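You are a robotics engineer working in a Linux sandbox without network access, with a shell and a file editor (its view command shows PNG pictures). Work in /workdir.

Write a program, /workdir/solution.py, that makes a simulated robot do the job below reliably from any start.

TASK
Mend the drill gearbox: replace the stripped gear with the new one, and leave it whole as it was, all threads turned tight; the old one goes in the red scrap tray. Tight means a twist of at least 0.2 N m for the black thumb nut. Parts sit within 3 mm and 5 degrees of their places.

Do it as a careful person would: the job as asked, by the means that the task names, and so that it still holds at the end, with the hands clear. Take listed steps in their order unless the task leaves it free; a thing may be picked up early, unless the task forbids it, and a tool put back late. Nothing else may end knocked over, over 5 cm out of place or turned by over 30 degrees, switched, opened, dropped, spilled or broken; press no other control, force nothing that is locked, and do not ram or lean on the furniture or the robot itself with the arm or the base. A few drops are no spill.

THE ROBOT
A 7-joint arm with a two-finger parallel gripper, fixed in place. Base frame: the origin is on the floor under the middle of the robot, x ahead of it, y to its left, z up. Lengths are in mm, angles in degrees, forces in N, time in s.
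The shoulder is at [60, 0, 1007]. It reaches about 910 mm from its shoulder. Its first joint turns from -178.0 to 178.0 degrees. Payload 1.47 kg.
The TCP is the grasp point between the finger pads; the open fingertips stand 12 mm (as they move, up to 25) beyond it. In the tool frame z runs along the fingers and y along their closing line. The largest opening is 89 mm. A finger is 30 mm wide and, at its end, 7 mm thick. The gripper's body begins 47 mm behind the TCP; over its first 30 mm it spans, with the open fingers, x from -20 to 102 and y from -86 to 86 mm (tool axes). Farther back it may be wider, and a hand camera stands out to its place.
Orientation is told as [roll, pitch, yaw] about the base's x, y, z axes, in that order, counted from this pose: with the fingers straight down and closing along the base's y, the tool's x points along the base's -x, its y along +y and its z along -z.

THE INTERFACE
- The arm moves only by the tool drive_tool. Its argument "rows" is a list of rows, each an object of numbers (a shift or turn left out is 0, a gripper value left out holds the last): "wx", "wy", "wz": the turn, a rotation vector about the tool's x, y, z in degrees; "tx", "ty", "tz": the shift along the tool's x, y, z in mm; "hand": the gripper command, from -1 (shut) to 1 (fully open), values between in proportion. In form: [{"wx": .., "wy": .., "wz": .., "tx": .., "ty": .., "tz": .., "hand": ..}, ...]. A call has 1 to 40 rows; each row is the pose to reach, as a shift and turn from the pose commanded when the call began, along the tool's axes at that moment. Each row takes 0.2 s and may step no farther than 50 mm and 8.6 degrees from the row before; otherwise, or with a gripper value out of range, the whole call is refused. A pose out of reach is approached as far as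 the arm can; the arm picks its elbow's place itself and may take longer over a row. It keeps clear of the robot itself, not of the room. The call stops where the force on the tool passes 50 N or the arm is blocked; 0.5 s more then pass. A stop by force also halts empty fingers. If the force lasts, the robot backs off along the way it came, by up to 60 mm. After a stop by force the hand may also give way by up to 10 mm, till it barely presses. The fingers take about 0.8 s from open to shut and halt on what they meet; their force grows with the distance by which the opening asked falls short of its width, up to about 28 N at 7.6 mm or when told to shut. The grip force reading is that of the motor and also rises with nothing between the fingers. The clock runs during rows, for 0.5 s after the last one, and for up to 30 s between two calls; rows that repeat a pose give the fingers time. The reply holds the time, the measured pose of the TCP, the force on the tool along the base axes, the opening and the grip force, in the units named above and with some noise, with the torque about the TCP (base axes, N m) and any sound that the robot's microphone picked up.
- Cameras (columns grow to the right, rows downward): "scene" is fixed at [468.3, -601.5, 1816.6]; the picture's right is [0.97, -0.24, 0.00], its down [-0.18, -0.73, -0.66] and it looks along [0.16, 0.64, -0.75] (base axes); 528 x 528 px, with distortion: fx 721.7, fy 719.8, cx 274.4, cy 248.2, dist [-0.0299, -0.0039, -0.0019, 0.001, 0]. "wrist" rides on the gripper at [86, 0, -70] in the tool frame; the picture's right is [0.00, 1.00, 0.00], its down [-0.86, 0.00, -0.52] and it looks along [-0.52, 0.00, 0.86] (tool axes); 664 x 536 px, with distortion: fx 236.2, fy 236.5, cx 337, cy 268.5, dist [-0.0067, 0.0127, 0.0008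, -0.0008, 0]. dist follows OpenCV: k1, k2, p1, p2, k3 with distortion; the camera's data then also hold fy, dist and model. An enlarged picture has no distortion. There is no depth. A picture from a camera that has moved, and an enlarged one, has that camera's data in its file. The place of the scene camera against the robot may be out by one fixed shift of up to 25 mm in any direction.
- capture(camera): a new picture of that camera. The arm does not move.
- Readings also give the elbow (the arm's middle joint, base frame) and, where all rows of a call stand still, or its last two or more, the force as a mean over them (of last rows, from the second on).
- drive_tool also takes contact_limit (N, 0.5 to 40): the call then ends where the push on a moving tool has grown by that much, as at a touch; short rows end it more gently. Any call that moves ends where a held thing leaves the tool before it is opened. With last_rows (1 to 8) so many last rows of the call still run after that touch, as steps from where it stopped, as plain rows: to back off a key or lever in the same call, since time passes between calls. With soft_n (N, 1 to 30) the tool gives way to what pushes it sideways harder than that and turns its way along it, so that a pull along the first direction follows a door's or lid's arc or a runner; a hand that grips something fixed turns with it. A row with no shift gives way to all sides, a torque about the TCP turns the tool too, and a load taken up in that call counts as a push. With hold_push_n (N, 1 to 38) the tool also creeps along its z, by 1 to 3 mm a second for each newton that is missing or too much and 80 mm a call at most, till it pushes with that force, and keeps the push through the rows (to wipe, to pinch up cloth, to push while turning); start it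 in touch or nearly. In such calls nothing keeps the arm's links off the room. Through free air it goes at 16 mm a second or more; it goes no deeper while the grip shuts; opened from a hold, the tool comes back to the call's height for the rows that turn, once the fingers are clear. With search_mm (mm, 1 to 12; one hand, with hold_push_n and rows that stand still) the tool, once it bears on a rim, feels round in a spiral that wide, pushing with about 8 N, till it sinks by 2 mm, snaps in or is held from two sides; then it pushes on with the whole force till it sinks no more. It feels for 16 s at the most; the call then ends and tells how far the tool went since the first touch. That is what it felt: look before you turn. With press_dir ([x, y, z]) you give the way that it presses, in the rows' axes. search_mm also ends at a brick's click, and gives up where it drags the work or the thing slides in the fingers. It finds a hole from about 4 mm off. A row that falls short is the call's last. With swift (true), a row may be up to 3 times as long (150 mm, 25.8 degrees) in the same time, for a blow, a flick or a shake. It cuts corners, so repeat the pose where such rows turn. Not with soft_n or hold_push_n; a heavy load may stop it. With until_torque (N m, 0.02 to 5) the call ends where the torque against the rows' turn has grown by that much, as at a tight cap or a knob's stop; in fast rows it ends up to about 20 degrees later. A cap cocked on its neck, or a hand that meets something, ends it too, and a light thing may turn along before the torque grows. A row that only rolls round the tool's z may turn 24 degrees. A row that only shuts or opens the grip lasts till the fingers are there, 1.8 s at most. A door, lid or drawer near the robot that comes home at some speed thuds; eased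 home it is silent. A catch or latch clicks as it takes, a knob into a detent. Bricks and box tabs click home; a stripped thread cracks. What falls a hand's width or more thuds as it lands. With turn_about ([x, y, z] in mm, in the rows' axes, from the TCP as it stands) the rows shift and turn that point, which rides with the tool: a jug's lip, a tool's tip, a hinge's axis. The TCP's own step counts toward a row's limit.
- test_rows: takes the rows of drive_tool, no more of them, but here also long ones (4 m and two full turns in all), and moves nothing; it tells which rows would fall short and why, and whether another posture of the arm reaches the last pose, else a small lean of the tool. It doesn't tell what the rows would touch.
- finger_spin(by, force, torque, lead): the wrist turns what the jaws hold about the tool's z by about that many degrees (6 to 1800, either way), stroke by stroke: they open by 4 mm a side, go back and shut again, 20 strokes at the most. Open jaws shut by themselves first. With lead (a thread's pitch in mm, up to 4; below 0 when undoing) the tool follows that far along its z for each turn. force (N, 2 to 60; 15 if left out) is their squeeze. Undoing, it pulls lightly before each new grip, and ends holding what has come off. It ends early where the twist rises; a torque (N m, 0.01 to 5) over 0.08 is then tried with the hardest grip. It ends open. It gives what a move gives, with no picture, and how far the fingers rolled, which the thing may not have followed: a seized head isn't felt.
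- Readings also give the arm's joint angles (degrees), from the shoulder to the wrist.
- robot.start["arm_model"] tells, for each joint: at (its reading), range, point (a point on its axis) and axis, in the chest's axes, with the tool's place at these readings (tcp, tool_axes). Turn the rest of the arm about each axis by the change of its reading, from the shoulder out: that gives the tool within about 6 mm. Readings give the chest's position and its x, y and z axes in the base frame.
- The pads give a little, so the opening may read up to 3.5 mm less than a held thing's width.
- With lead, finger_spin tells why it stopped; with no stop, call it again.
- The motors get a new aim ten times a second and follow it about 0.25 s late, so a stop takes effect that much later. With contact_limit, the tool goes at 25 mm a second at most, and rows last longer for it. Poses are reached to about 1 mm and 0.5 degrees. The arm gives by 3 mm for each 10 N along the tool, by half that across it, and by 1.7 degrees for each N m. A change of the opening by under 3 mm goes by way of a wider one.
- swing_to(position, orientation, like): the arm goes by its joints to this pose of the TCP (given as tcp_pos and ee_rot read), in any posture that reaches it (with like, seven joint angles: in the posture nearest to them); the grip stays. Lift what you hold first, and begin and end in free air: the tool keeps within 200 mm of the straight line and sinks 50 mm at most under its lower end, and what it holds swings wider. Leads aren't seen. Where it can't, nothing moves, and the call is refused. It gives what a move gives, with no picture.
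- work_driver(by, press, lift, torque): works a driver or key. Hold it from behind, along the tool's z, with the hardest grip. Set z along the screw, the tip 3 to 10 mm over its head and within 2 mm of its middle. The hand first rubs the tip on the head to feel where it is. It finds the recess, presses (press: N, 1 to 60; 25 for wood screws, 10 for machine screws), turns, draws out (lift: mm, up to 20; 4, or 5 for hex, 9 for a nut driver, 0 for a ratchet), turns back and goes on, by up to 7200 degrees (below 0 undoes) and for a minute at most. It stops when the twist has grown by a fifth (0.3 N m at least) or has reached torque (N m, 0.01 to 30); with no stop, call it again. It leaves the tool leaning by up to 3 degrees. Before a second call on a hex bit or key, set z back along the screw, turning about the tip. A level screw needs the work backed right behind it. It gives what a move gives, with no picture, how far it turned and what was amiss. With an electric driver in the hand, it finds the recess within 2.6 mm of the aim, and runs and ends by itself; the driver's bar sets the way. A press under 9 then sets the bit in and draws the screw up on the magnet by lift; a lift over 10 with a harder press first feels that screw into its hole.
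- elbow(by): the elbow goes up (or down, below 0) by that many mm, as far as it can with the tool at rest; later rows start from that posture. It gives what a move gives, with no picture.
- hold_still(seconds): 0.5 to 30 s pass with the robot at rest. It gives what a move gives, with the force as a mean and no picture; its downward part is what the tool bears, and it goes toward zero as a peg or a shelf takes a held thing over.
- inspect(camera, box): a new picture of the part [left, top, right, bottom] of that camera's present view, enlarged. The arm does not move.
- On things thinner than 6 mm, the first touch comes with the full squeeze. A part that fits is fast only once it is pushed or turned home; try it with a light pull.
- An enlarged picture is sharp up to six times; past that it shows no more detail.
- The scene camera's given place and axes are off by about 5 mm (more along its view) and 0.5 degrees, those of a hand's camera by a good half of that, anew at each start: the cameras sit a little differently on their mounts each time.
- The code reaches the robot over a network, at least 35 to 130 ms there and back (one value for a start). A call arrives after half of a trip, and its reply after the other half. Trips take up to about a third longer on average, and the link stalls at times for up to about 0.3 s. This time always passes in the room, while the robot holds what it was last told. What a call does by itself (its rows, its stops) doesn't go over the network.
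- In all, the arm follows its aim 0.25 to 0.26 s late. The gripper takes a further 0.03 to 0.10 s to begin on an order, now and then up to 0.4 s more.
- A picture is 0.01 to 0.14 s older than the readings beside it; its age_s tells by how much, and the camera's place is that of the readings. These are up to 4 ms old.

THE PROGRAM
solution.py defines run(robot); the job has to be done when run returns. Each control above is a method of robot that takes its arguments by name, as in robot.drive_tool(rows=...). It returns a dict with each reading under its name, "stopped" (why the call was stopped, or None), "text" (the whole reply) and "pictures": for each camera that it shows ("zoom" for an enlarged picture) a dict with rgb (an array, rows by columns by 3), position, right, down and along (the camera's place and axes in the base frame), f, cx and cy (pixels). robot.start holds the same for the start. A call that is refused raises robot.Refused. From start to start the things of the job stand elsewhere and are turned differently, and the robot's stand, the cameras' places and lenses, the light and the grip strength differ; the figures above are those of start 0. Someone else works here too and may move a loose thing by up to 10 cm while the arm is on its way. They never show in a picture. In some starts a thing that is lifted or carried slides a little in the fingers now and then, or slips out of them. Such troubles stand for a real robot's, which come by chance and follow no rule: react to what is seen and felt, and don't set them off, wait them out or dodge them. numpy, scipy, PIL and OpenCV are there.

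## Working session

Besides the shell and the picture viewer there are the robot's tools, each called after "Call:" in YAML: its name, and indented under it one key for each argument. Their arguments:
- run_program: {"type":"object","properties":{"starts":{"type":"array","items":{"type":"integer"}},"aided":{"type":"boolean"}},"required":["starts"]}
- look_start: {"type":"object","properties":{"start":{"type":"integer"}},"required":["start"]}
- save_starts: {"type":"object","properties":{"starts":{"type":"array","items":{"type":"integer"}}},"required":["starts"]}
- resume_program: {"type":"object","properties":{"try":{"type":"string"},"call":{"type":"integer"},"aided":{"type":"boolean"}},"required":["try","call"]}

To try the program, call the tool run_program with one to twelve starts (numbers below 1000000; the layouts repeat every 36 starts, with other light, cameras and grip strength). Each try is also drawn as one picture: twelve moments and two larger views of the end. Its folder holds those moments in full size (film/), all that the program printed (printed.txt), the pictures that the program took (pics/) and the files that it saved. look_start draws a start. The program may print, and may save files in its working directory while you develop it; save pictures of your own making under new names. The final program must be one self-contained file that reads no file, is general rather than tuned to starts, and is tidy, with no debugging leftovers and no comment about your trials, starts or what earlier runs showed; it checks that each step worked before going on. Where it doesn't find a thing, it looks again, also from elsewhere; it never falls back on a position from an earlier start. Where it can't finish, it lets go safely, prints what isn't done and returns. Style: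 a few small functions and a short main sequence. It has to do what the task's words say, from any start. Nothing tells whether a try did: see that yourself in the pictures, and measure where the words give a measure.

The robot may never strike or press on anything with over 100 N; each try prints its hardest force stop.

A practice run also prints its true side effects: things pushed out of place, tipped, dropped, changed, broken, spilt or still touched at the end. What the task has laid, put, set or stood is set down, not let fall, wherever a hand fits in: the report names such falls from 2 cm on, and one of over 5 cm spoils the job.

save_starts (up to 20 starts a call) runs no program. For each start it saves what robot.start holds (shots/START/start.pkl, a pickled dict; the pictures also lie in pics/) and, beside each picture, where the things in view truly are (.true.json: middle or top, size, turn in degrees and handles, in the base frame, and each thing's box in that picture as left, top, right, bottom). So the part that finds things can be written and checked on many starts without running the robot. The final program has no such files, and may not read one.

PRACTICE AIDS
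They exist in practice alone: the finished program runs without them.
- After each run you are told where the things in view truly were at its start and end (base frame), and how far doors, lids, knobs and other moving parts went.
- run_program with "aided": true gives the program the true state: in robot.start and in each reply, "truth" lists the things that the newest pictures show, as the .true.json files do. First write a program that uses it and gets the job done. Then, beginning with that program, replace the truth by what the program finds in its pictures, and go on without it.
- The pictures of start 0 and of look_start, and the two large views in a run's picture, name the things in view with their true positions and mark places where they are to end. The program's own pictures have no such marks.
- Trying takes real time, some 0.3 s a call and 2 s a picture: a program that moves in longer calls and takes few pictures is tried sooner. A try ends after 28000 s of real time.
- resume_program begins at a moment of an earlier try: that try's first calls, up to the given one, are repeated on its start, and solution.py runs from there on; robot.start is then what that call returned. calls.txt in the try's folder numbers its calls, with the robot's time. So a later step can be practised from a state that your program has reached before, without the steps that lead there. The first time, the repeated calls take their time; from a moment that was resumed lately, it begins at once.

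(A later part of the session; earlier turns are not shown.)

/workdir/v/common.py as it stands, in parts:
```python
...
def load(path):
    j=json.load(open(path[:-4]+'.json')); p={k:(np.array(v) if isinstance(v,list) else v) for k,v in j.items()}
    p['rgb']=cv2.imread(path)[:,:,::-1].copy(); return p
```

```bash
cd /workdir; cat src/e_job.py
```

```text
STROKE = 120.0


class Job:
    def __init__(self, robot):
        self.robot, self.arm, self.bench = robot, Arm(robot), None
        self.nuts, self.cover, self.bush, self.double = [thumb_nut(), thumb_nut()], gearbox_cover(), nylon_bush(), double_gear()
        self.old, self.new = gear('stripped gear', 'warm'), gear('new gear', 'brass')
        self.chance = np.random.default_rng(0)

    # Looking

    def guesses(self):
        """Places where the gearbox may be: from the fixed camera, then from the hand as it sweeps the room."""
        anywhere = np.array([300.0, 0.0]), 850, 5
        yield spot_gearbox(View(self.robot.start['pictures']['scene']), *anywhere)
        for direction in (0, 35, -35, 70, -70):
            self.arm.face(SHOULDER[:2] + unit(direction))
            yield spot_gearbox(View(self.robot.capture(camera='scene')['pictures']['scene']), *anywhere)
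            self.arm.move(self.arm.aim, direction + 60, 15)
            yield spot_gearbox(self.arm.look(), *anywhere)

    def find_gearbox(self):
        arm = self.arm
        arm.fingers(89)
        for score, middle, axis in self.guesses():
            if score < 0.3:
                continue
            arm.face(middle)
            arm.move(np.r_[middle, BENCH + 310])
            score, middle, axis = spot_gearbox(arm.look(), middle, 150, 3)
            if score < 0.3:
                continue
            self.bench = Bench(middle, axis)
            close = [view.picture for view in self.overviews(self.bench.at(0, 0, COVER_TOP), 85)]
            for v, turn, pitch in (STUD, 90, 0), (STUD, 45, 20), (-STUD, -45, 20), (-STUD, -90, 0):
                heading = self.side_heading(turn)
                arm.move(self.bench.at(0, v, 197) - np.r_[pitch * unit(heading), 0], heading, pitch)
                close.append(arm.look(self.bench.at(0, v / 3, COVER_TOP), 70).picture)
            fitted = calibrate(close, self.bench)
            if fitted:
                arm.mount, self.bench = fitted
                return
            arm.move(np.r_[middle, BENCH + 310])
        raise Stuck('the gearbox was not found')

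    def side_heading(self, turn):
        facing = azimuth(self.bench.middle)
        return np.clip(self.bench.out + turn, facing - 135, facing + 135)

    def overviews(self, *enlarged):
        for side in (-1, 0, 1):
            self.arm.move(self.bench.at(0, 30 * side, 285), self.side_heading(90 * side), 0)
            yield self.arm.look(*enlarged)

    def survey(self):
        """Map the bench afresh."""
        self.rise()
        self.bench.chart(list(self.overviews()))

    def see(self, part, guess, reach, least=0.5):
        """The upright part's place near the guess, from an enlarged picture, or None."""
        place, score = part.sight(self.arm.look(guess, part.rings[1] + reach + 5), guess, reach)
        return place if score > least else None

    def seated(self, part):
        """Whether a look from above shows the part on its seat; the cover, which can sit cocked, from both ends."""
        if part.held is not None:
            part.axes = self.arm.axes @ part.held[1]
        part.place = part.held = None
        for reverse in (False,) if part.round else (False, True):
            self.reach_for(part.seat, self.along(reverse), part.opening)
            place = self.see(part, part.seat, 4, 0.36 if part.round else 0.55)
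            if place is None or np.linalg.norm(place - part.seat) > 2:
                return False
        part.lies(part.seat, turn_by([0, 0, self.along()]))
        return True

    def views_round(self, place, radius):
        """Enlarged pictures of the place from four sides."""
        middle = SHOULDER[:2] + np.clip(np.linalg.norm(place[:2] - SHOULDER[:2]), 350, 700) * unit(azimuth(place))
        turns = np.array([-135, -45, 45, 135]) * (1 if self.arm.heading < azimuth(place) else -1)
        for heading in azimuth(place) + turns:
            self.travel(middle + 40 * unit(heading), heading)
            yield self.arm.look(place, radius)

    def search(self, part):
        """Find the part however it lies: the first clear match, or else the best fair one."""
        possible = self.bench.possibility(part)
        self.rise()
        self.arm.fingers(89)
        self.arm.face(self.bench.middle)
        for _ in range(2):
            self.survey()
            best = 0.42 * part.match, None, part.axes
            for guess in self.bench.likely_places(part):
                views = list(self.views_round(guess, 30 + 1.3 * part.radius))
                best = max([best, *locate(part, views, guess, possible)], key=lambda pose: pose[0])
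                if best[0] > 0.85 * part.match:
                    break
            if best[1] is not None:
                part.lies(*best[1:])
                self.bench.chart(self.bench.views)
                return
        raise Stuck(f'the {part.name} was not found')

    # Moving

    def rise(self):
        arm = self.arm
        if arm.aim[2] < self.bench.z + TRAVEL - 1:
            arm.move(np.r_[arm.aim[:2], self.bench.z + TRAVEL], step=25)

    def travel(self, position, heading, pitch=0):
        """Go to travelling height over the position."""
        self.rise()
        self.arm.move(np.r_[position[:2], self.bench.z + TRAVEL], heading, pitch)

    def reach_for(self, position, heading, opening, pitch=0):
        """Bring the empty hand over the position, true to its commanded pose."""
        self.travel(position, heading, pitch)
        if self.arm.adrift:
            self.arm.swing(self.arm.pose, self.arm.joints)
        self.arm.fingers(opening)

    def grip(self, part, position, width, excess=3):
        """Come down on the part and shut the fingers on it. False if they don't get that width between them."""
        arm, opening = self.arm, self.arm.width
        top = np.vstack(part.faces(part.place, part.axes))[:, 2].max()
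        arm.move(np.r_[position[:2], top + 28], step=25)
        arm.move(position, step=5, contact_limit=6)
        if arm.position[2] < position[2] + 4:
            arm.fingers(0)
        if -4.5 < arm.width - width < excess:
            centred = part.place + arm.axes[:, 1] * (arm.axes[:, 1] @ (arm.position - position))
            part.held, arm.holding = ((centred - arm.position) @ arm.axes, arm.axes.T @ part.axes), width
        else:
            arm.fingers(opening)
        part.place = None
        return part.held is not None

    def lower(self, part, position, heading, pitch=0, slack=12):
        """Carry the part there, set it down by touch and let go. False if something is in the way."""
        arm = self.arm
        self.rise()
        arm.move(np.r_[position[:2], min(arm.aim[2], self.bench.z + TRAVEL + 50)], heading, pitch)
        arm.move(position + UP * 60)
        if not arm.move(position + UP * 6, step=5, contact_limit=4):
            arm.move(position - UP * 12, step=2, contact_limit=4)
        if arm.position[2] > position[2] + slack:
            return False
        part.place, part.axes = arm.position + arm.axes @ part.held[0], arm.axes @ part.held[1]
        arm.fingers(arm.width + 14)
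        part.held = None
        return True

    def park(self, part):
        """Set the held part down on a free piece of the mat, as upright as the hand allows."""
        hand = hand_outline(self.arm.width, self.arm.width + 14)
        outline = np.vstack([hand, *part.faces(*part.held)])
        for slack in (12, 12, 60):
            for pitch in best_pitch(part, part.held, hand)[0] * np.array([1, 0.7, 0]):
                room, position, heading = self.bench.free_spot(outline, pitch, self.arm.aim)
                if room >= 3:
                    break
            if self.lower(part, position, heading, pitch, slack):
                part.place = part.place if self.bench.stands(part) else None
                return
            self.survey()
        raise Stuck(f'there is no room for the {part.name}')

    def approach(self, part):
        """The room, position and heading for taking the upright part by its top."""
        position = part.place + UP * part.grip
        turns = TURNS if part.round else wrap(bearing(part.axes[:, 0]) - azimuth(position) + np.array([0, 180]))
        return self.bench.best_pose(position[None], azimuth(position) + turns, 0, hand_outline(part.width, part.opening), 0, part)

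    def pick(self, part):
        """Take the part that stands on the mat by its top, if it is still there and the hand can get at it."""
        self.reach_for(*self.approach(part)[1:], part.opening)
        part.place = self.see(part, part.place, 12)
        if part.place is None:
            return False
        room, position, heading = self.approach(part)
        if room < 3:
            return False
        self.travel(position, heading)
        self.arm.move(position + UP * 50)
        part.place = self.see(part, part.place, 4)
        return part.place is not None and self.grip(part, part.place + UP * part.grip, part.width)

    def relay(self, part):
        """Take the part as it lies and set it down in the open."""
        arm, plans = self.arm, list(plan_grips(part, self.bench))
        if not plans:
            part.place = None
            return
        _, position, heading, pitch, width = min(plans, key=lambda plan: plan[0] + self.chance.uniform(0, 10))
        arm.face(position)
        self.reach_for(position, heading, width + 16, pitch)
        if self.grip(part, position, width, 3 + width / 12):
            if arm.move(arm.aim + UP * 50, step=5, contact_limit=20):
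                arm.move(position, step=5, contact_limit=20)
                arm.fingers(width + 16)
                part.held = None
            else:
                arm.move(np.r_[arm.aim[:2], self.bench.z + TRAVEL + 50], step=25)
                self.park(part)

    def fetch(self, part):
        """Take the part upright by its top, wherever and however it lies."""
        for _ in range(10):
            if part.place is None:
                self.search(part)
            if self.bench.stands(part) and self.pick(part):
                return
            if part.place is not None:
                self.relay(part)
        raise Stuck(f'the {part.name} could not be picked up')

    # The steps of the job

    def along(self, reverse=False):
        """The heading along the gearbox that turns the wrist least, or the other one."""
        return self.bench.out + (90 if (self.bench.out < azimuth(self.bench.middle)) != reverse else -90)

    def grip_seated(self, part, heading):
        self.reach_for(part.seat, heading, part.opening)
        if not self.grip(part, part.seat + UP * part.grip, part.width):
            raise Dropped

    def take_out(self, part):
        self.grip_seated(part, self.along())
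        self.arm.move(self.arm.aim + UP * (part.entry + 3), step=8)

    def unscrew(self, nut):
        arm, facing = self.arm, azimuth(nut.seat)
        self.grip_seated(nut, facing - STROKE)
        for stroke in range(18):
            arm.twist(nut.width, facing + STROKE, 2 * STROKE / 360 * (stroke < 9))
            if stroke >= 8:
                position = arm.aim
                if not arm.move(position + UP * 12, step=3, contact_limit=5):
                    return
                arm.move(position)
            arm.roll(nut.opening, facing - STROKE)
        raise Stuck('a thumb nut does not come off')

    def scrap(self, part):
        """Lay the held part in the tray, once a look from above has shown that the tray is still there."""
        bench, hand = self.bench, hand_outline(part.width, part.opening)
        for _ in range(4):
            if bench.tray is not None:
                position = np.r_[bench.tray, bench.z + 4 + part.height + part.grip]
                heading = bench.best_pose(position[None] + UP * 10, azimuth(position) + TURNS, 0, hand)[2]
                self.travel(position, heading)
                tray = bench.find_tray([self.arm.look()])
                if tray is not None and np.linalg.norm(tray - bench.tray) < 15:
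                    if self.lower(part, np.r_[tray, position[2]], heading):
                        return
            self.survey()
        raise Stuck('the scrap tray was not found')

    def remove(self, part, loosen, put):
        """Take the part off the gearbox and put it away, going after it if it slips from the fingers."""
        take = loosen
        for _ in range(6):
            try:
                take(part)
                return put(part)
            except Dropped:
                take = loosen if self.seated(part) else self.fetch
        raise Stuck(f'the {part.name} keeps slipping')

    def see_held(self, part):
        """Correct the held part's place by a look; it may have slid along the fingers. False if it doesn't show."""
        arm, (held, axes) = self.arm, part.held
        view = arm.look(arm.position + arm.axes @ held, part.rings[1] + 14)
        place, score = part.sight(view, arm.position + arm.axes @ held, 8)
        eye, seen = (np.array([view.position, place]) - arm.position) @ arm.axes
        if abs(seen[0] - held[0]) > 1.2:
            seen = eye + (seen - eye) * (held[0] - eye[0]) / (seen[0] - eye[0])
        if score > 0.45:
            part.held = seen, axes
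        return score > 0.45

    def insert(self, part, heading, rest):
        """Bring the held part down its shaft or studs. False if it doesn't get to rest so high over its seat."""
        arm, axes = self.arm, tool_axes(heading)
        self.travel(part.seat, heading)
        arm.move(part.seat - axes @ part.held[0] + UP * (part.entry + 12), step=15)
        if not self.see_held(part):
            return False
        wanted = part.seat - axes @ part.held[0] + UP * rest
        arm.move(np.r_[wanted[:2], arm.aim[2]])
        for _ in range(3):
            arm.move(np.r_[arm.aim[:2], wanted[2] - 3], step=4, contact_limit=8)
            if np.linalg.norm(arm.position[:2] - wanted[:2]) > 3.5:
                break
            if arm.position[2] < wanted[2] + 3:
                return True
            if not arm.feel():
                break
        arm.move(np.r_[arm.aim[:2], wanted[2] + part.entry + 3], step=8)
        return False

    def fit(self, part, fasten=None):
        """Fetch the part and bring it to its seat; if it jams or slips, take it afresh."""
        for _ in range(6):
            with suppress(Dropped):
                self.fetch(part)
                reverse = not part.round and part.held[1][0, 0] < 0
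                heading = azimuth(part.seat) + STROKE if fasten else self.along(reverse)
                if not self.insert(part, heading, 6 if fasten else 0):
                    self.park(part)
                    continue
                self.arm.fingers(part.opening)
                if fasten:
                    fasten(part)
            if self.seated(part):
                return
        raise Stuck(f'the {part.name} does not go in')

    def tighten(self, nut):
        arm, facing = self.arm, azimuth(nut.seat)
        lowest = nut.seat[2] + nut.grip
        arm.move(np.r_[nut.seat[:2], lowest + 5.5])
        for _ in range(14):
            if arm.twist(nut.width, facing - STROKE, -min(2 * STROKE / 360, arm.aim[2] - lowest), until_torque=0.22):
                break
            arm.roll(nut.opening, facing + STROKE)
        arm.roll(nut.opening, facing)
        for torque in (0.3, 0.25, 0.22):
            stopped = arm.read(self.robot.finger_spin(by=90, torque=torque, force=28, lead=1))
            arm.accept()
            if stopped and 'torque' in stopped:
                return arm.fingers(nut.opening)
        raise Stuck('a thumb nut does not get tight')

    def find_gears(self):
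        """Find the seats in the open gearbox: the bush tops the stripped gear, beside the double gear."""
        bush, double = self.bush, self.double
        for reverse in (False, True):
            self.reach_for(self.bench.middle, self.along(reverse), 89)
            view = self.arm.look(self.bench.at(0, 0, 118), 40)
            for side in (1, -1):
                bush.seat, first = find_rings(view, self.bench.at(0, 16.5 * side, 119), bush.rings, 4)
                double.seat, second = find_rings(view, self.bench.at(0, -18 * side, 116), double.rings, 4)
                if min(first, second) > 0.5:
                    self.old.seat = self.new.seat = bush.seat - UP * bush.height
                    bush.place, double.place, self.old.place = bush.seat, double.seat, self.old.seat
                    return
        raise Stuck('the gears were not found in the gearbox')

    def find_new_gear(self):
        """Take stock of the parts and find the new gear; whatever else stands on the mat is none of the job's."""
        bench = self.bench
        bench.parts = [*self.nuts, self.cover, self.bush, self.double, self.old, self.new]
        for part in bench.parts:
            part.seat, part.axes = bench.at(0, 0, COVER_TOP), turn_by([0, 0, self.along()])
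        for part, v, top in (self.nuts[0], -STUD, NUT_TOP), (self.nuts[1], STUD, NUT_TOP), (self.cover, 0, COVER_TOP):
            part.place = part.seat = bench.at(0, v, top)
        self.search(self.new)
        bench.foreign = bench.loose & ~bench.taken(10)

    def open_gearbox(self):
        for nut in self.nuts:
            self.remove(nut, self.unscrew, self.park)
        self.remove(self.cover, self.take_out, self.park)

    def scrap_stripped_gear(self):
        self.find_gears()
        for part in (self.bush, self.double):
            self.remove(part, self.take_out, self.park)
        self.remove(self.old, self.take_out, self.scrap)

    def fit_gears(self):
        for part in (self.new, self.double, self.bush):
            self.fit(part)

    def close_gearbox(self):
        self.fit(self.cover)
        for nut in self.nuts:
            self.fit(nut, self.tighten)

    def withdraw(self):
        """Set down what is still held, and take the hand clear of the work."""
        if self.bench is not None:
            for part in self.bench.parts:
                if part.held is not None and self.arm.holding:
                    with suppress(Stuck, Dropped):
                        self.park(part)
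            self.rise()
            self.arm.move(self.bench.at(-120, 0, 300), pitch=0)


def run(robot):
    job = Job(robot)
    steps = [job.find_gearbox, job.find_new_gear, job.open_gearbox, job.scrap_stripped_gear, job.fit_gears, job.close_gearbox]
    try:
        while steps:
            steps[0]()
            del steps[0]
    except (Stuck, robot.Refused) as trouble:
        print(f'Stopped: {trouble}. Not done:', ', '.join(step.__name__.replace('_', ' ') for step in steps))
    job.withdraw()
```

```bash
cd /workdir; cat dev/dbg.py; cat tools/lg.sh; cut -c1-220 runs/043_start188/log.txt | head -150
```

```text
# ---- practice only ----
import pickle as _pickle, functools as _ft, traceback as _tb
np.set_printoptions(precision=2, suppress=True, linewidth=250)
_LOG = open('log.txt', 'w'); _CALLS = []; _depth = [0]; _last = {}
def _say(*a): print('  ' * _depth[0] + ' '.join(str(x) for x in a), file=_LOG, flush=True)
def _fmt(x):
    if isinstance(x, Part): return x.name
    if isinstance(x, (float, np.floating)): return f'{x:.2f}'
    if isinstance(x, np.ndarray): return str(x) if x.size < 9 else f'<{x.shape}>'
    if isinstance(x, (tuple, list)): return '(' + ', '.join(_fmt(y) for y in x[:6]) + ')'
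    if isinstance(x, (View, Job, Arm, Bench, dict)): return '.'
    return getattr(x, "__name__", str(x)[:60])
def _trace(f, name):
    @_ft.wraps(f)
    def g(*a, **k):
        _say('>', name, _fmt(a), k or ''); _depth[0] += 1
        try:
            r = f(*a, **k)
        except Exception as e:
            _depth[0] -= 1; _say('!', name, repr(e)); raise
        _depth[0] -= 1
        if r is not None: _say('<', name, _fmt(r))
        return r
    return g
def _brief(f, name):
    @_ft.wraps(f)
    def g(*a, **k):
        r = f(*a, **k); _say('=', name, _fmt(a), '->', _fmt(r)); return r
    return g
for _n, _f in list(vars(Job).items()):
    if callable(_f) and _n not in ('__init__', 'along', 'side_heading', 'rise', 'check_grip', 'guesses', 'overviews', 'blobs', 'travel', 'views_round', 'reach_for', 'approach'): setattr(Job, _n, _trace(_f, _n))
_fr = find_rings; _frb = _brief(find_rings, 'rings'); _cal = calibrate
def calibrate(*a):
    global find_rings
    find_rings = _fr; r = _cal(*a); find_rings = _frb
    _say('= calibrate', r and (r[0], r[1].middle, r[1].out, r[1].z)); return r
_loc = locate
def locate(part, views, guess, possible):
    R = _loc(part, views, guess, possible); r = max(R + [(-1, guess, np.eye(3))], key=lambda x: x[0])
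    _say('= locate', part.name, 'guess', guess, f'-> score {r[0]:.2f} middle', r[1] - r[2][:, 2] * part.height / 2, f'tilt {np.degrees(np.arccos(r[2][2, 2].clip(-1, 1))):.0f}'); return R
Bench.likely_places = _brief(Bench.likely_places, 'likely'); _bp = best_pitch
find_rings = _frb; spot_gearbox = _brief(spot_gearbox, 'spot'); Bench.best_pose = _brief(Bench.best_pose, 'best_pose')
class _Proxy:
    def __init__(s, robot): s._r = robot; s.start = robot.start; s.Refused = robot.Refused
    def __getattr__(s, name):
        def call(**k):
            r = getattr(s._r, name)(**k); n = len(_CALLS) + 1
            _CALLS.append((name, k, {a: ({c: {x: y for x, y in p.items() if x != 'rgb'} for c, p in b.items()} if a == 'pictures' else b) for a, b in r.items()}))
            if name == 'hold_still': pass
            elif name == 'test_rows': _say(f'#{n} test', {a: b for a, b in r.items() if a != 'pictures'})
            elif 'tcp_pos' in r:
                _last.update(r); rows = k.get('rows', [])
                _say(f'#{n} {name[:5]}', len(rows), {a: b for a, b in k.items() if a not in ('rows', 'like')} or '', 't', r['clock'], 'p', r['tcp_pos'], 'r', r['ee_rot'], 'F', r['ft_force'], 'Tz', r['wrist_torque'][2], 'w', r['width'], 'q', [round(q) for q in r['joint angles'][2::4]],
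                     (r['stopped'] or '')[:75], *[l[:140] for l in r['text'].split('\n') if l.startswith(('out of', 'sound', 'heard', 'strokes', 'fingers rolled')) or 'thud' in l or 'click' in l or 'crack' in l])
            else:
                _say(f'#{n} {name}', [(t['name'][:12], t.get('centre'), t['yaw'], t.get('tilt')) for t in r.get('truth', []) if not t['name'].startswith(('dry', 'lamp', 'scrap', 'refl', 'gearbox leaf', 'blue', 'red'))])
            return r
        return call
_run = run
def run(robot):
    try: _run(_Proxy(robot))
    except Exception as e:
        _say(_tb.format_exc()); print('EXC', repr(e), 'call', len(_CALLS))
    _pickle.dump(_CALLS, open('calls.pkl', 'wb'))
#!/bin/bash
# tools/lg.sh try from to [name] : compact log, truth only for the named thing
python3 - "$@" <<'PY'
import sys,re
t,a,b=sys.argv[1:4]; name=sys.argv[4] if len(sys.argv)>4 else 'zzz'
for l in open(f'/workdir/runs/{t}/log.txt').read().split('\n')[int(a)-1:int(b)]:
    if re.search(r'#\d+ (inspect|capture)',l): l=l.split('[')[0]+' '.join(x for x in re.findall(r"\('[^)]*\)",l) if name in x)
    if re.search(r'best_pose|> approach|< see|> see',l): continue
    l=re.sub(r'; the commanded.*|stopped in row|: the force on the tool.*| Tz \S+','',l); l=re.sub(r'(?<=\S)  +',' ',l)
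    print(l[:190])
PY
> find_gearbox (.) 
  #2 drive 1  t 1.8 p [446.8, -119.9, 1101.3] r [0.0, 0.0, 0.0] F [-0.3, 0.6, -0.2] Tz -0.02 w 88.9 q [22, 158] 
  = spot (., [300.   0.], 850, 5) -> (0.64, [570.  80.], 90)
  #3 drive 1  t 5.3 p [446.8, -119.9, 1101.3] r [0.0, 0.0, 0.0] F [0.0, 0.3, 0.1] Tz -0.02 w 88.9 q [22, 158] 
  #4 swing 0 {'position': [504.56378687470175, 69.73549598034538, 1090.0], 'orientation': [0.0, 0.0, -171.08507304285212]} t 9.1 p [504.0, 69.7, 1090.1] r [0.0, 0.1, -170.9] F [0.6, -0.1, 1.0] Tz -0.03 w 88.9 q [4, 0] 
  #5 drive 2  t 10.1 p [570.0, 80.6, 1051.9] r [0.0, 0.1, -171.0] F [0.5, -0.1, 1.7] Tz 0.02 w 88.9 q [4, 0] 
  #7 capture [('new gear', [450.0, -9.0, 754.0], -110.0, 0), ('gearbox cove', [565.0, 80.0, 858.0], -90.0, 0), ('black thumb ', [565.0, 141.0, 875.0], -90.0, 0), ('black thumb ', [565.0, 19.0, 875.0], -90.0, 0)]
  = spot (., [570.  80.], 150, 3) -> (0.59, [567.  80.], 90)
  #8 drive 14  t 15.2 p [566.5, 50.0, 1024.6] r [0.0, 0.1, 89.9] F [0.2, 0.0, 1.0] Tz 0.01 w 88.9 q [-2, 96] 
  #10 inspect [('new gear', [450.0, -9.0, 754.0], -110.0, 0), ('gearbox cove', [565.0, 80.0, 858.0], -90.0, 0), ('black thumb ', [565.0, 141.0, 875.0], -90.0, 0), ('black thumb ', [565.0, 19.0, 875.0], -90.0, 0)]
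  #11 drive 13  t 19.5 p [567.2, 79.4, 1024.9] r [0.1, 0.1, -179.8] F [0.0, 0.0, 0.4] Tz 0.0 w 88.9 q [4, 9] 
  #13 inspect [('new gear', [450.0, -9.0, 754.0], -110.0, 0), ('gearbox cove', [565.0, 80.0, 858.0], -90.0, 0), ('black thumb ', [565.0, 141.0, 875.0], -90.0, 0), ('black thumb ', [565.0, 19.0, 875.0], -90.0, 0)]
  #14 drive 13  t 23.8 p [567.7, 110.7, 1024.1] r [0.1, 0.0, -90.1] F [0.0, 0.1, -0.5] Tz 0.0 w 88.9 q [10, -76] 
  #16 inspect [('new gear', [450.0, -9.0, 754.0], -110.0, 0), ('gearbox cove', [565.0, 80.0, 858.0], -90.0, 0), ('black thumb ', [565.0, 141.0, 875.0], -90.0, 0), ('black thumb ', [565.0, 19.0, 875.0], -90.0, 0)]
  #17 drive 3  t 26.0 p [566.8, 141.3, 938.2] r [0.0, 0.0, -90.1] F [0.7, -0.3, 0.1] Tz -0.02 w 88.9 q [11, -72] 
  #19 inspect [('new gear', [450.0, -9.0, 754.0], -110.0, 0), ('gearbox cove', [565.0, 80.0, 858.0], -90.0, 0), ('black thumb ', [565.0, 141.0, 875.0], -90.0, 0), ('black thumb ', [565.0, 19.0, 875.0], -90.0, 0)]
  #20 drive 8  t 29.2 p [552.3, 127.0, 937.2] r [0.3, 20.0, -134.9] F [-0.8, -0.5, 0.3] Tz 0.0 w 88.9 q [9, -47] 
  #22 inspect [('new gear', [450.0, -9.0, 754.0], -110.0, 0), ('gearbox cove', [565.0, 80.0, 858.0], -90.0, 0), ('black thumb ', [565.0, 141.0, 875.0], -90.0, 0), ('black thumb ', [565.0, 19.0, 875.0], -90.0, 0)]
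  #23 drive 14  t 33.7 p [552.4, 33.0, 937.8] r [0.2, 19.9, 135.2] F [1.2, 0.1, 0.1] Tz 0.0 w 88.9 q [9, 69] 
  #25 inspect [('new gear', [450.0, -9.0, 754.0], -110.0, 0), ('gearbox cove', [565.0, 80.0, 858.0], -90.0, 0), ('black thumb ', [565.0, 141.0, 875.0], -90.0, 0), ('black thumb ', [565.0, 19.0, 875.0], -90.0, 0)]
  #26 drive 8  t 37.0 p [566.7, 19.5, 937.6] r [-0.1, 0.0, 90.0] F [0.7, 0.1, -1.5] Tz 0.04 w 88.9 q [6, 93] 
  #28 inspect [('new gear', [450.0, -9.0, 754.0], -110.0, 0), ('gearbox cove', [565.0, 80.0, 858.0], -90.0, 0), ('black thumb ', [565.0, 141.0, 875.0], -90.0, 0), ('black thumb ', [565.0, 19.0, 875.0], -90.0, 0)]
  = calibrate (array([-1.17,  1.85, -6.92, -0.12,  0.34, -0.41]), array([564.98,  80.27]), np.float64(0.25448727768442225), np.float64(739.5316323666582))
> find_new_gear (.) 
  > search (., new gear) 
    #29 drive 1  t 42.1 p [567.9, 19.2, 949.9] r [-0.1, 0.0, 90.1] F [0.1, -0.8, 0.3] Tz 0.03 w 88.9 q [6, 93] 
    #30 drive 1  t 42.8 p [568.0, 19.3, 949.8] r [-0.1, 0.0, 90.1] F [0.0, -0.2, -0.3] Tz 0.02 w 88.9 q [6, 93] 
    #31 drive 2  t 43.8 p [568.1, 18.5, 1023.7] r [-0.1, 0.0, 90.1] F [0.3, 0.0, -1.1] Tz -0.03 w 88.9 q [6, 92] 
    #32 swing 0 {'position': [504.41976695007486, 70.64751052967922, 1090.0], 'orientation': [0.0, 0.0, -170.96751278884258]} t 46.3 p [503.9, 71.1, 1090.2] r [0.0, 0.2, -170.7] F [0.6, -0.3, 0.2] Tz 0.0 w 88.9 q [8, -1]
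    > survey (.) 
      #33 drive 14  t 49.7 p [565.4, 50.2, 1024.2] r [0.1, 0.0, 90.0] F [0.1, -0.3, 0.5] Tz -0.02 w 88.9 q [7, 96] 
      #35 capture [('new gear', [450.0, -9.0, 754.0], -110.0, 0), ('gearbox cove', [565.0, 80.0, 858.0], -90.0, 0), ('black thumb ', [565.0, 141.0, 875.0], -90.0, 0), ('black thumb ', [565.0, 19.0, 875.0], -90.0, 0)]
      #36 drive 13  t 53.9 p [565.5, 80.0, 1024.2] r [0.2, 0.0, -179.6] F [-0.3, 0.0, -0.9] Tz 0.01 w 88.9 q [12, 10] 
      #38 capture [('new gear', [450.0, -9.0, 754.0], -110.0, 0), ('gearbox cove', [565.0, 80.0, 858.0], -90.0, 0), ('black thumb ', [565.0, 141.0, 875.0], -90.0, 0), ('black thumb ', [565.0, 19.0, 875.0], -90.0, 0)]
      #39 drive 13  t 58.2 p [564.5, 109.8, 1024.7] r [0.2, 0.0, -89.6] F [1.1, -0.5, 0.4] Tz 0.02 w 88.9 q [17, -76] 
      #41 capture [('new gear', [450.0, -9.0, 754.0], -110.0, 0), ('gearbox cove', [565.0, 80.0, 858.0], -90.0, 0), ('black thumb ', [565.0, 141.0, 875.0], -90.0, 0), ('black thumb ', [565.0, 19.0, 875.0], -90.0, 0)]
    = likely (., new gear) -> ([448.38 -10.24 753.53], [ 578.58 -279.67  753.53], [ 482.61 -286.09  753.53], [564.98  80.27 874.53], [565.2   30.28 874.53], [564.76 130.27 874.53])
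    #42 drive 6  t 61.8 p [419.7, 18.1, 949.2] r [0.2, -0.2, -46.5] F [-0.4, 0.8, -0.3] Tz 0.0 w 88.9 q [8, -133] 
    #44 inspect [('new gear', [450.0, -9.0, 754.0], -110.0, 0), ('gearbox cove', [565.0, 80.0, 858.0], -90.0, 0), ('black thumb ', [565.0, 141.0, 875.0], -90.0, 0), ('black thumb ', [565.0, 19.0, 875.0], -90.0, 0)]
    #45 drive 13  t 66.0 p [477.0, 18.0, 949.5] r [0.0, -0.3, -136.7] F [0.3, 0.7, -0.4] Tz 0.02 w 88.9 q [20, -44] 
    #47 inspect [('new gear', [450.0, -9.0, 754.0], -110.0, 0), ('gearbox cove', [565.0, 80.0, 858.0], -90.0, 0), ('black thumb ', [565.0, 141.0, 875.0], -90.0, 0), ('black thumb ', [565.0, 19.0, 875.0], -90.0, 0)]
    #48 drive 13  t 70.3 p [475.7, -40.1, 949.4] r [-0.2, -0.1, 133.4] F [-0.6, 0.0, 0.1] Tz 0.01 w 88.9 q [21, 38] 
    #50 inspect [('new gear', [450.0, -9.0, 754.0], -110.0, 0), ('gearbox cove', [565.0, 80.0, 858.0], -90.0, 0), ('black thumb ', [565.0, 141.0, 875.0], -90.0, 0), ('black thumb ', [565.0, 19.0, 875.0], -90.0, 0)]
    #51 drive 13  t 74.7 p [418.9, -37.8, 949.4] r [-0.2, 0.1, 43.4] F [-0.4, -0.3, 1.1] Tz -0.01 w 88.9 q [30, 120] 
    #53 inspect [('new gear', [450.0, -9.0, 754.0], -110.0, 0), ('gearbox cove', [565.0, 80.0, 858.0], -90.0, 0), ('black thumb ', [565.0, 141.0, 875.0], -90.0, 0), ('black thumb ', [565.0, 19.0, 875.0], -90.0, 0)]
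    = locate new gear guess [448.38 -10.24 753.53] -> score 0.76 middle [449.89  -9.46 752.7 ] tilt 3
> open_gearbox (.) 
  > remove (., thumb nut, unscrew, park) 
    > unscrew (., thumb nut) 
      > grip_seated (., thumb nut, -117.82) 
        #54 drive 4  t 90.7 p [565.0, 18.5, 950.0] r [-0.2, 0.0, 62.2] F [0.9, -0.4, 0.0] Tz 0.01 w 88.9 q [39, 125] 
        #55 drive 1  t 92.0 p [565.1, 18.0, 950.0] r [-0.2, 0.0, 62.2] F [-0.9, 0.4, 0.2] Tz 0.0 w 35.9 q [39, 125] 
        > grip (., thumb nut, [565.25  19.28 893.53], 25.50) 
          #56 drive 2  t 93.0 p [565.0, 18.9, 911.8] r [0.0, 0.0, 62.1] F [-0.3, -0.1, -0.5] Tz 0.02 w 35.9 q [38, 127] 
          #57 drive 4 {'contact_limit': 6} t 94.3 p [564.9, 19.2, 894.8] r [0.0, 0.0, 62.1] F [-0.2, -0.9, 0.6] Tz -0.02 w 35.9 q [37, 128] 
          #58 drive 1  t 95.5 p [565.0, 19.1, 895.0] r [0.0, 0.0, 62.1] F [0.6, 0.4, -0.2] Tz 0.03 w 25.9 q [37, 128] 
        < grip True
      #59 drive 11  t 98.2 p [564.9, 19.3, 895.5] r [0.2, -0.2, -57.8] F [-1.6, -0.1, 2.7] Tz 0.01 w 25.9 q [79, -91] 
      #60 drive 11  t 101.3 p [565.4, 19.2, 894.2] r [0.1, 0.0, 61.9] F [0.0, 0.4, 0.4] Tz -0.01 w 35.5 q [39, 128] 
      #61 drive 11  t 104.5 p [565.1, 19.2, 895.2] r [0.2, -0.2, -57.6] F [0.7, 0.3, -0.4] Tz 0.02 w 25.9 q [79, -91] 
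      #62 drive 11  t 107.4 p [565.5, 19.3, 895.7] r [0.0, -0.2, 61.9] F [0.6, -0.5, 0.5] Tz 0.01 w 35.9 q [39, 128] 
      #63 drive 11  t 110.4 p [565.1, 19.1, 896.0] r [0.1, -0.1, -57.8] F [0.5, -2.1, 0.2] Tz -0.01 w 25.9 q [78, -92] 
      #64 drive 11  t 113.3 p [565.4, 19.5, 895.7] r [0.2, 0.1, 61.8] F [-0.3, -0.1, -0.1] Tz 0.01 w 35.3 q [36, 128] 
      #65 drive 11  t 116.5 p [565.2, 18.9, 896.7] r [0.2, -0.1, -57.9] F [-1.2, -0.1, 2.3] Tz 0.02 w 25.9 q [78, -92] 
      #66 drive 11  t 119.4 p [565.5, 19.2, 896.8] r [-0.2, -0.1, 61.8] F [-0.1, 0.5, -0.5] Tz 0.01 w 35.6 q [36, 127] 
      #67 drive 11  t 122.6 p [565.1, 18.9, 897.3] r [-0.1, 0.0, -57.7] F [-1.6, -0.5, 2.1] Tz 0.01 w 26.2 q [77, -93] 
      #68 drive 11  t 125.6 p [564.5, 19.4, 896.7] r [0.3, 0.1, 61.9] F [-0.2, 0.7, 0.4] Tz -0.02 w 35.7 q [37, 128] 
      #69 drive 11  t 128.7 p [565.0, 19.2, 897.8] r [0.1, -0.2, -57.9] F [-0.3, -0.6, -0.3] Tz -0.04 w 26.2 q [77, -93] 
      #70 drive 11  t 131.6 p [566.0, 19.1, 897.6] r [-0.1, -0.2, 61.9] F [0.1, 0.9, -0.1] Tz -0.03 w 35.7 q [37, 127] 
      #71 drive 11  t 134.6 p [565.0, 19.3, 898.5] r [0.2, 0.0, -57.6] F [0.2, -0.5, -1.3] Tz -0.03 w 26.1 q [77, -93] 
      #72 drive 11  t 137.5 p [565.2, 18.2, 898.0] r [0.0, 0.0, 62.1] F [-0.4, 0.3, 0.5] Tz 0.03 w 35.8 q [38, 128] 
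      #73 drive 11  t 140.5 p [564.6, 19.6, 898.9] r [0.1, -0.1, -57.5] F [-2.2, 2.8, -0.8] Tz -0.07 w 25.8 q [77, -94] 
      #74 drive 11  t 143.4 p [564.4, 19.5, 899.4] r [0.0, -0.2, 61.9] F [-0.1, 0.3, -1.1] Tz 0.0 w 35.7 q [36, 127] 
      #75 drive 11  t 146.6 p [564.8, 19.2, 900.6] r [0.0, -0.2, -57.5] F [-0.8, -0.5, 0.5] Tz 0.01 w 25.9 q [76, -94] 
      #76 drive 5 {'contact_limit': 5} t 148.1 p [565.1, 19.2, 911.7] r [0.0, -0.1, -57.8] F [0.0, 0.1, -0.1] Tz -0.03 w 25.9 q [77, -95] 
    > park (., thumb nut) 
      = best_pose (., <(1374, 3)>, <(19,)>, 0.00, <(926, 3)>, <(1374,)>) -> (24, [535.65 -69.86 767.6 ], -80.97)
      > lower (., thumb nut, [535.65 -69.86 767.6 ], -80.97, 0.00, 12) 
        #77 drive 2  t 152.7 p [564.0, 18.8, 948.6] r [-0.1, -0.1, -57.7] F [0.6, 0.5, 0.1] Tz -0.03 w 25.9 q [81, -97] 
        #78 drive 14  t 156.0 p [549.7, -25.9, 949.7] r [0.0, 0.1, -159.6] F [-0.6, 0.8, 0.0] Tz 0.0 w 25.9 q [67, -14] 
        #79 drive 14  t 159.4 p [535.5, -69.6, 949.9] r [-0.2, 0.0, 99.0] F [-0.1, -0.1, -0.1] Tz 0.01 w 25.9 q [51, 76] 
        #80 drive 4  t 160.9 p [535.5, -69.8, 827.2] r [-0.2, 0.0, 99.1] F [0.3, 0.0, -0.3] Tz 0.03 w 25.9 q [47, 88] 
        #81 drive 11 {'contact_limit': 4} t 163.6 p [534.8, -69.4, 773.5] r [-0.2, 0.0, 99.1] F [0.6, 0.5, -0.6] Tz -0.02 w 25.9 q [42, 94] 
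        #82 drive 10 {'contact_limit': 4} t 165.6 p [535.6, -70.4, 766.3] r [-0.2, 0.0, 99.1] F [-0.9, 0.4, 0.6] Tz 0.02 w 25.9 q [40, 94] stopped in row 7: the force on the tool changed by as much as was asked; th
        #83 drive 1  t 166.5 p [534.8, -69.5, 766.2] r [-0.2, 0.0, 99.1] F [0.7, -0.2, -0.5] Tz -0.02 w 39.5 q [41, 94] 
      < lower True
  > remove (., thumb nut, unscrew, park) 
    > unscrew (., thumb nut) 
      > grip_seated (., thumb nut, -104.36) 
        #84 drive 8  t 168.7 p [535.1, -70.2, 950.1] r [-0.2, 0.0, 99.1] F [-1.0, 0.0, 0.1] Tz 0.01 w 39.5 q [51, 76] 
        #85 drive 6  t 170.4 p [563.5, 140.3, 946.8] r [0.1, 0.3, 75.5] F [-0.7, 0.1, -0.6] Tz 0.0 w 39.5 q [55, 132] 
        #86 drive 1  t 171.7 p [563.1, 141.0, 947.9] r [-0.2, -0.1, 75.6] F [-0.1, -0.4, 0.4] Tz -0.01 w 35.6 q [55, 132] 
        > grip (., thumb nut, [564.71 141.27 893.53], 25.50) 
          #87 drive 2  t 172.7 p [563.4, 141.7, 909.1] r [0.1, 0.0, 75.7] F [1.0, -0.1, 0.0] Tz 0.0 w 35.6 q [55, 134] 
          #88 drive 4 {'contact_limit': 6} t 174.0 p [564.3, 141.1, 892.5] r [0.1, 0.0, 75.7] F [0.2, 0.5, 0.1] Tz 0.02 w 35.6 q [53, 135] 
          #89 drive 1  t 175.2 p [564.9, 140.7, 893.2] r [0.0, 0.0, 75.6] F [1.9, -1.4, 1.5] Tz -0.03 w 25.3 q [53, 135] 
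        < grip True
      #90 drive 11  t 177.9 p [564.6, 141.5, 893.9] r [0.1, -0.1, -44.1] F [-2.4, 1.0, 0.5] Tz 0.0 w 25.3 q [88, -82] 
      #91 drive 11  t 180.9 p [564.1, 141.2, 894.4] r [0.0, -0.1, 75.5] F [-0.3, -1.1, 0.9] Tz 0.0 w 36.3 q [54, 136] 
      #92 drive 11  t 184.1 p [564.7, 141.4, 894.5] r [0.1, -0.2, -44.3] F [0.0, -0.7, 1.0] Tz -0.02 w 25.1 q [88, -82] 
      #93 drive 11  t 187.0 p [564.5, 141.1, 894.0] r [0.3, 0.0, 75.2] F [1.1, -0.6, -0.6] Tz -0.04 w 36.0 q [54, 136] 
      #94 drive 11  t 190.9 p [564.9, 141.1, 894.5] r [0.2, 0.0, -44.3] F [-0.7, 1.0, -0.4] Tz -0.04 w 25.2 q [88, -82] 
      #95 drive 11  t 194.6 p [564.1, 140.7, 894.7] r [0.1, -0.1, 75.5] F [-0.3, 0.2, 0.1] Tz 0.01 w 36.0 q [54, 135] 
      #96 drive 11  t 197.8 p [564.3, 141.6, 895.8] r [0.2, -0.1, -44.2] F [-2.4, 1.4, 0.0] Tz 0.04 w 24.9 q [89, -82] 
      #97 drive 11  t 200.7 p [565.2, 141.3, 895.1] r [0.2, 0.0, 75.4] F [0.8, -0.4, -0.5] Tz -0.01 w 35.6 q [54, 136] 
      #98 drive 11  t 203.9 p [565.4, 140.9, 895.7] r [0.1, -0.1, -44.3] F [1.4, -1.2, -2.7] Tz -0.01 w 24.9 q [89, -82] 
      #99 drive 11  t 206.8 p [565.0, 141.1, 896.1] r [-0.1, -0.2, 75.2] F [-0.9, 0.2, -1.0] Tz 0.0 w 36.3 q [54, 136] 
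      #100 drive 11  t 209.9 p [564.7, 141.2, 896.8] r [0.2, -0.1, -44.6] F [0.6, -1.1, 0.0] Tz 0.06 w 24.7 q [89, -82] 
      #101 drive 11  t 213.0 p [564.8, 141.0, 896.5] r [0.1, 0.0, 75.7] F [-0.3, 0.1, -0.8] Tz 0.0 w 35.8 q [55, 136] 
      #102 drive 11  t 216.2 p [564.7, 141.2, 897.1] r [0.1, 0.0, -44.1] F [-0.5, 0.1, -0.1] Tz 0.0 w 24.6 q [89, -82] 
      #103 drive 11  t 219.2 p [565.2, 141.0, 897.9] r [-0.1, 0.0, 75.4] F [-0.1, -0.3, -0.1] Tz -0.01 w 36.2 q [55, 136] 
      #104 drive 11  t 222.1 p [564.8, 141.5, 898.4] r [0.2, -0.2, -44.5] F [-1.4, -0.3, 2.1] Tz -0.04 w 24.9 q [89, -82] 
      #105 drive 11  t 225.0 p [564.4, 141.0, 898.0] r [0.3, 0.0, 75.4] F [0.0, -0.9, -0.3] Tz 0.0 w 36.3 q [55, 136] 
      #106 drive 11  t 228.2 p [564.9, 141.4, 900.6] r [0.3, -0.3, -44.3] F [0.7, -0.6, 0.0] Tz -0.02 w 24.6 q [90, -82] 
      #107 drive 5 {'contact_limit': 5} t 229.8 p [564.4, 142.1, 910.9] r [0.2, -0.2, -44.5] F [1.0, 0.5, -0.8] Tz 0.01 w 24.6 q [90, -82] 
    > park (., thumb nut) 
      = best_pose (., <(1374, 3)>, <(19,)>, 0.00, <(926, 3)>, <(1374,)>) -> (24, [642.47 194.62 765.8 ], 39.03)
      > lower (., thumb nut, [642.47 194.62 765.8 ], 39.03, 0.00, 12) 
        #108 drive 2  t 234.3 p [564.8, 140.5, 949.2] r [0.2, -0.2, -44.5] F [-0.2, -0.5, -0.1] Tz -0.01 w 24.6 q [93, -84] 
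        #109 drive 13  t 237.5 p [642.0, 193.9, 949.4] r [0.2, -0.1, -140.9] F [-0.1, 1.2, -0.5] Tz 0.01 w 24.6 q [69, 4] 
        #110 drive 4  t 238.8 p [640.6, 195.0, 824.9] r [0.3, 0.0, -140.7] F [-0.3, -0.4, 0.5] Tz -0.04 w 24.6 q [63, 8] 
        #111 drive 11 {'contact_limit': 4} t 241.6 p [642.3, 195.6, 770.9] r [0.2, 0.0, -141.1] F [0.2, 0.8, -0.1] Tz -0.01 w 24.6 q [59, 10] 
        #112 drive 10 {'contact_limit': 4} t 243.4 p [643.1, 194.8, 765.0] r [0.2, 0.0, -141.1] F [0.5, -0.6, 0.4] Tz 0.02 w 24.6 q [59, 10] stopped in row 6: the force on the tool changed by as much as was asked; th
        #113 drive 1  t 244.3 p [643.0, 194.8, 765.0] r [0.2, 0.0, -141.1] F [-0.7, 0.4, -0.3] Tz 0.03 w 38.0 q [59, 10] 
      < lower True
  > remove (., cover, take_out, park) 
    > take_out (., cover) 
      > grip_seated (., cover, 90.25) 
        #114 drive 8  t 246.5 p [640.3, 194.1, 951.6] r [0.2, 0.1, -141.1] F [0.7, -0.6, -0.2] Tz 0.02 w 38.0 q [69, 4] 
        #115 drive 7  t 248.6 p [566.1, 79.8, 950.5] r [0.1, -0.1, -89.9] F [-0.3, 0.2, 0.0] Tz 0.01 w 38.0 q [90, -48] 
        #116 drive 1  t 249.9 p [566.0, 80.2, 950.6] r [0.1, -0.1, -89.9] F [-0.2, -0.1, -0.1] Tz -0.02 w 88.6 q [90, -48] 
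        > grip (., cover, [564.98  80.27 865.33], 70) 
          #117 drive 2  t 250.9 p [564.7, 81.0, 912.4] r [0.0, -0.1, -89.9] F [-0.1, 0.6, 0.1] Tz -0.01 w 88.6 q [87, -46] 
          #118 drive 10 {'contact_limit': 6} t 253.5 p [564.8, 81.2, 865.7] r [0.1, 0.0, -89.9] F [-0.1, 1.1, -0.6] Tz -0.03 w 88.6 q [83, -44] 
          #119 drive 1  t 255.1 p [564.8, 81.1, 865.7] r [0.1, 0.0, -89.9] F [1.7, 1.2, 0.7] Tz 0.0 w 69.9 q [83, -44] 
        < grip True
      #120 drive 5  t 256.7 p [564.9, 80.7, 904.8] r [0.1, -0.1, -89.9] F [-0.3, 0.2, -2.3] Tz -0.02 w 69.9 q [87, -46] 
    > park (., cover) 
      = best_pose (., <(1374, 3)>, <(19,)>, 0.00, <(1222, 3)>, <(1374,)>) -> (24, [450.58 169.77 776.06], 129.03)
      > lower (., cover, [450.58 169.77 776.06], 129.03, 0.00, 12) 
        #121 drive 2  t 262.3 p [564.6, 81.0, 949.3] r [0.1, 0.0, -89.9] F [0.9, 0.9, -2.5] Tz 0.01 w 69.9 q [91, -48] 
        #122 drive 6  t 264.2 p [450.5, 168.2, 951.6] r [-0.1, -0.1, -50.9] F [0.4, -0.2, 0.9] Tz 0.01 w 65.3 q [107, -67]  heard: thud
        #123 drive 3  t 265.2 p [450.3, 168.2, 905.8] r [-0.2, 0.0, -51.1] F [0.7, -0.2, -0.7] Tz -0.03 w 0.1 q [101, -66] stopped in row 3: the held thing left the tool; the commanded pose is now t heard: thud, thud
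        #124 drive 1  t 266.8 p [450.6, 168.9, 907.0] r [-0.2, 0.0, -51.0] F [0.4, 0.1, 0.3] Tz -0.03 w 82.1 q [101, -66] 
      ! lower Dropped()
    ! park Dropped()
    > seated (., cover) 
      #125 drive 2  t 267.8 p [450.7, 170.3, 950.3] r [-0.1, 0.0, -51.0] F [-0.2, 0.7, 0.2] Tz -0.02 w 82.1 q [107, -67] 
      #126 drive 6  t 269.5 p [565.5, 81.8, 949.8] r [-0.2, -0.1, -89.4] F [-0.7, 0.7, 0.8] Tz 0.0 w 82.1 q [90, -49] 
      #127 swing 0 {'position': [564.9811291789016, 80.27469139320142, 949.5316323666582], 'orientation': [0.0, 0.0, -89.74551272231558]} t 270.3 p [564.9, 79.7, 949.4] r [-0.1, -0.2, -90.0] F [-0.1, -0.9, 0.1] Tz 0.0 w 
```

```bash
cd /workdir; ls runs/043_start188 runs/043_start188/film; tools/lg.sh 043_start188 150 175 cove; python3 - <<'E'
import pickle
C=pickle.load(open('/workdir/runs/043_start188/calls.pkl','rb'))
for n in (122,123):
    print(C[n-1][2]['text'][:900]); print('---')
E
```

```text
runs/043_start188:
calls.pkl
calls.txt
film
film.png
log.txt
pics
printed.txt
solution.py

runs/043_start188/film:
00_0s.png
01_16s.png
02_42s.png
03_62s.png
04_91s.png
05_116s.png
06_143s.png
07_181s.png
08_216s.png
09_255s.png
10_323s.png
11_365s.png
      #127 swing 0 {'position': [564.9811291789016, 80.27469139320142, 949.5316323666582], 'orientation': [0.0, 0.0, -89.74551272231558]} t 270.3 p [564.9, 79.7, 949.4] r [-0.1, -0.2, -90.0]
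      #128 drive 1 t 271.2 p [564.9, 79.9, 949.5] r [-0.1, -0.2, -89.9] F [0.2, -0.3, -0.8] w 88.8 q [89, -49] 
        #130 inspect ('gearbox cove', [168.0, 115.0, 89.0], -172.0, 90)
        = rings (., [564.98 80.27 885.33], (4, 7), 4) -> ([563.94 81.04 885.33], 0.38)
        = rings (., [564.98 80.27 885.33], (10.50), 4) -> ([560.98 82.58 885.33], 0.36)
    < seated False
    > fetch (., cover) 
      > search (., cover) 
        #131 drive 1 t 273.2 p [564.9, 79.9, 949.5] r [-0.1, -0.2, -89.9] F [-0.4, 0.2, 0.8] w 88.8 q [89, -49] 
        #132 drive 2 t 274.2 p [565.9, 80.3, 1025.8] r [0.0, -0.2, -89.9] F [0.0, -0.5, 0.6] w 88.8 q [93, -53] 
        #133 swing 0 {'position': [504.41976695007486, 70.64751052967922, 1090.0], 'orientation': [0.0, 0.0, -170.96751278884258]} t 276.8 p [503.8, 71.0, 1089.8] r [0.0, 0.0, -170.9] F [0.8
        > survey (.) 
          #134 drive 14 t 280.1 p [565.0, 50.6, 1024.1] r [0.3, 0.0, 90.0] F [0.4, 0.7, -0.1] w 88.8 q [1, 96] 
          #136 capture ('gearbox cove', [168.0, 115.0, 89.0], -172.0, 90)
          #137 drive 13 t 284.4 p [564.5, 80.5, 1024.7] r [-0.1, -0.1, -179.6] F [-0.1, -1.0, -0.3] w 88.8 q [6, 9] 
          #139 capture ('gearbox cove', [168.0, 115.0, 89.0], -172.0, 90)
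          #140 drive 13 t 288.6 p [565.9, 109.7, 1024.4] r [0.0, 0.0, -89.8] F [0.3, -0.7, 0.2] w 88.8 q [12, -77] 
          #142 capture ('gearbox cove', [168.0, 115.0, 89.0], -172.0, 90)
        = likely (., cover) -> ([564.98 80.27 849.53])
        #143 drive 8 t 292.6 p [532.9, 104.1, 949.5] r [-0.1, 0.1, -35.7] F [0.9, -0.5, -0.7] w 88.8 q [14, -131] 
        #145 inspect ('gearbox cove', [168.0, 115.0, 89.0], -172.0, 90)
        #146 drive 13 t 296.8 p [588.4, 112.5, 948.8] r [0.1, -0.1, -126.1] F [0.6, -0.8, -0.4] w 88.8 q [8, -40] 
        #148 inspect ('gearbox cove', [168.0, 115.0, 89.0], -172.0, 90)
        #149 drive 13 t 301.1 p [597.3, 57.4, 949.3] r [0.0, -0.2, 143.9] F [0.0, -0.7, -0.7] w 88.8 q [-3, 42] 
        #151 inspect ('gearbox cove', [168.0, 115.0, 89.0], -172.0, 90)
clock: 264.2
tcp_pos: [450.5, 168.2, 951.6]
ee_rot: [-0.1, -0.1, -50.9]
ft_force: [0.4, -0.2, 0.9]
wrist_torque: [-0.04, 0.04, 0.01]
width: 65.3
grasp_force: 2.0
joint angles: [-64.0, 52.2, 107.1, 123.5, -49.8, 81.8, -66.7]
elbow: [204.4, -178.4, 1201.5]
joints allow a turn about the tool's z of: [270.0, -120.0]
chest position: [-0.0, 0.1, 1007.1]
chest axes: [[1.0, 0.0, -0.0001], [0.0, 1.0, 0.0], [0.0001, 0.0, 1.0]]
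heard: thud
---
clock: 265.2
tcp_pos: [450.3, 168.2, 905.8]
ee_rot: [-0.2, 0.0, -51.1]
ft_force: [0.7, -0.2, -0.7]
wrist_torque: [0.08, 0.02, -0.03]
width: 0.1
grasp_force: 20.6
joint angles: [-63.1, 52.3, 101.1, 127.6, -53.2, 75.6, -65.5]
elbow: [207.8, -176.8, 1190.6]
joints allow a turn about the tool's z of: [270.0, -120.0]
chest position: [-0.0, -0.1, 1007.1]
chest axes: [[1.0, 0.0, 0.0001], [0.0, 1.0, 0.0002], [-0.0001, -0.0002, 1.0]]
heard: thud, thud
stopped in row 3: the held thing left the tool; the commanded pose is now the measured one
---
```

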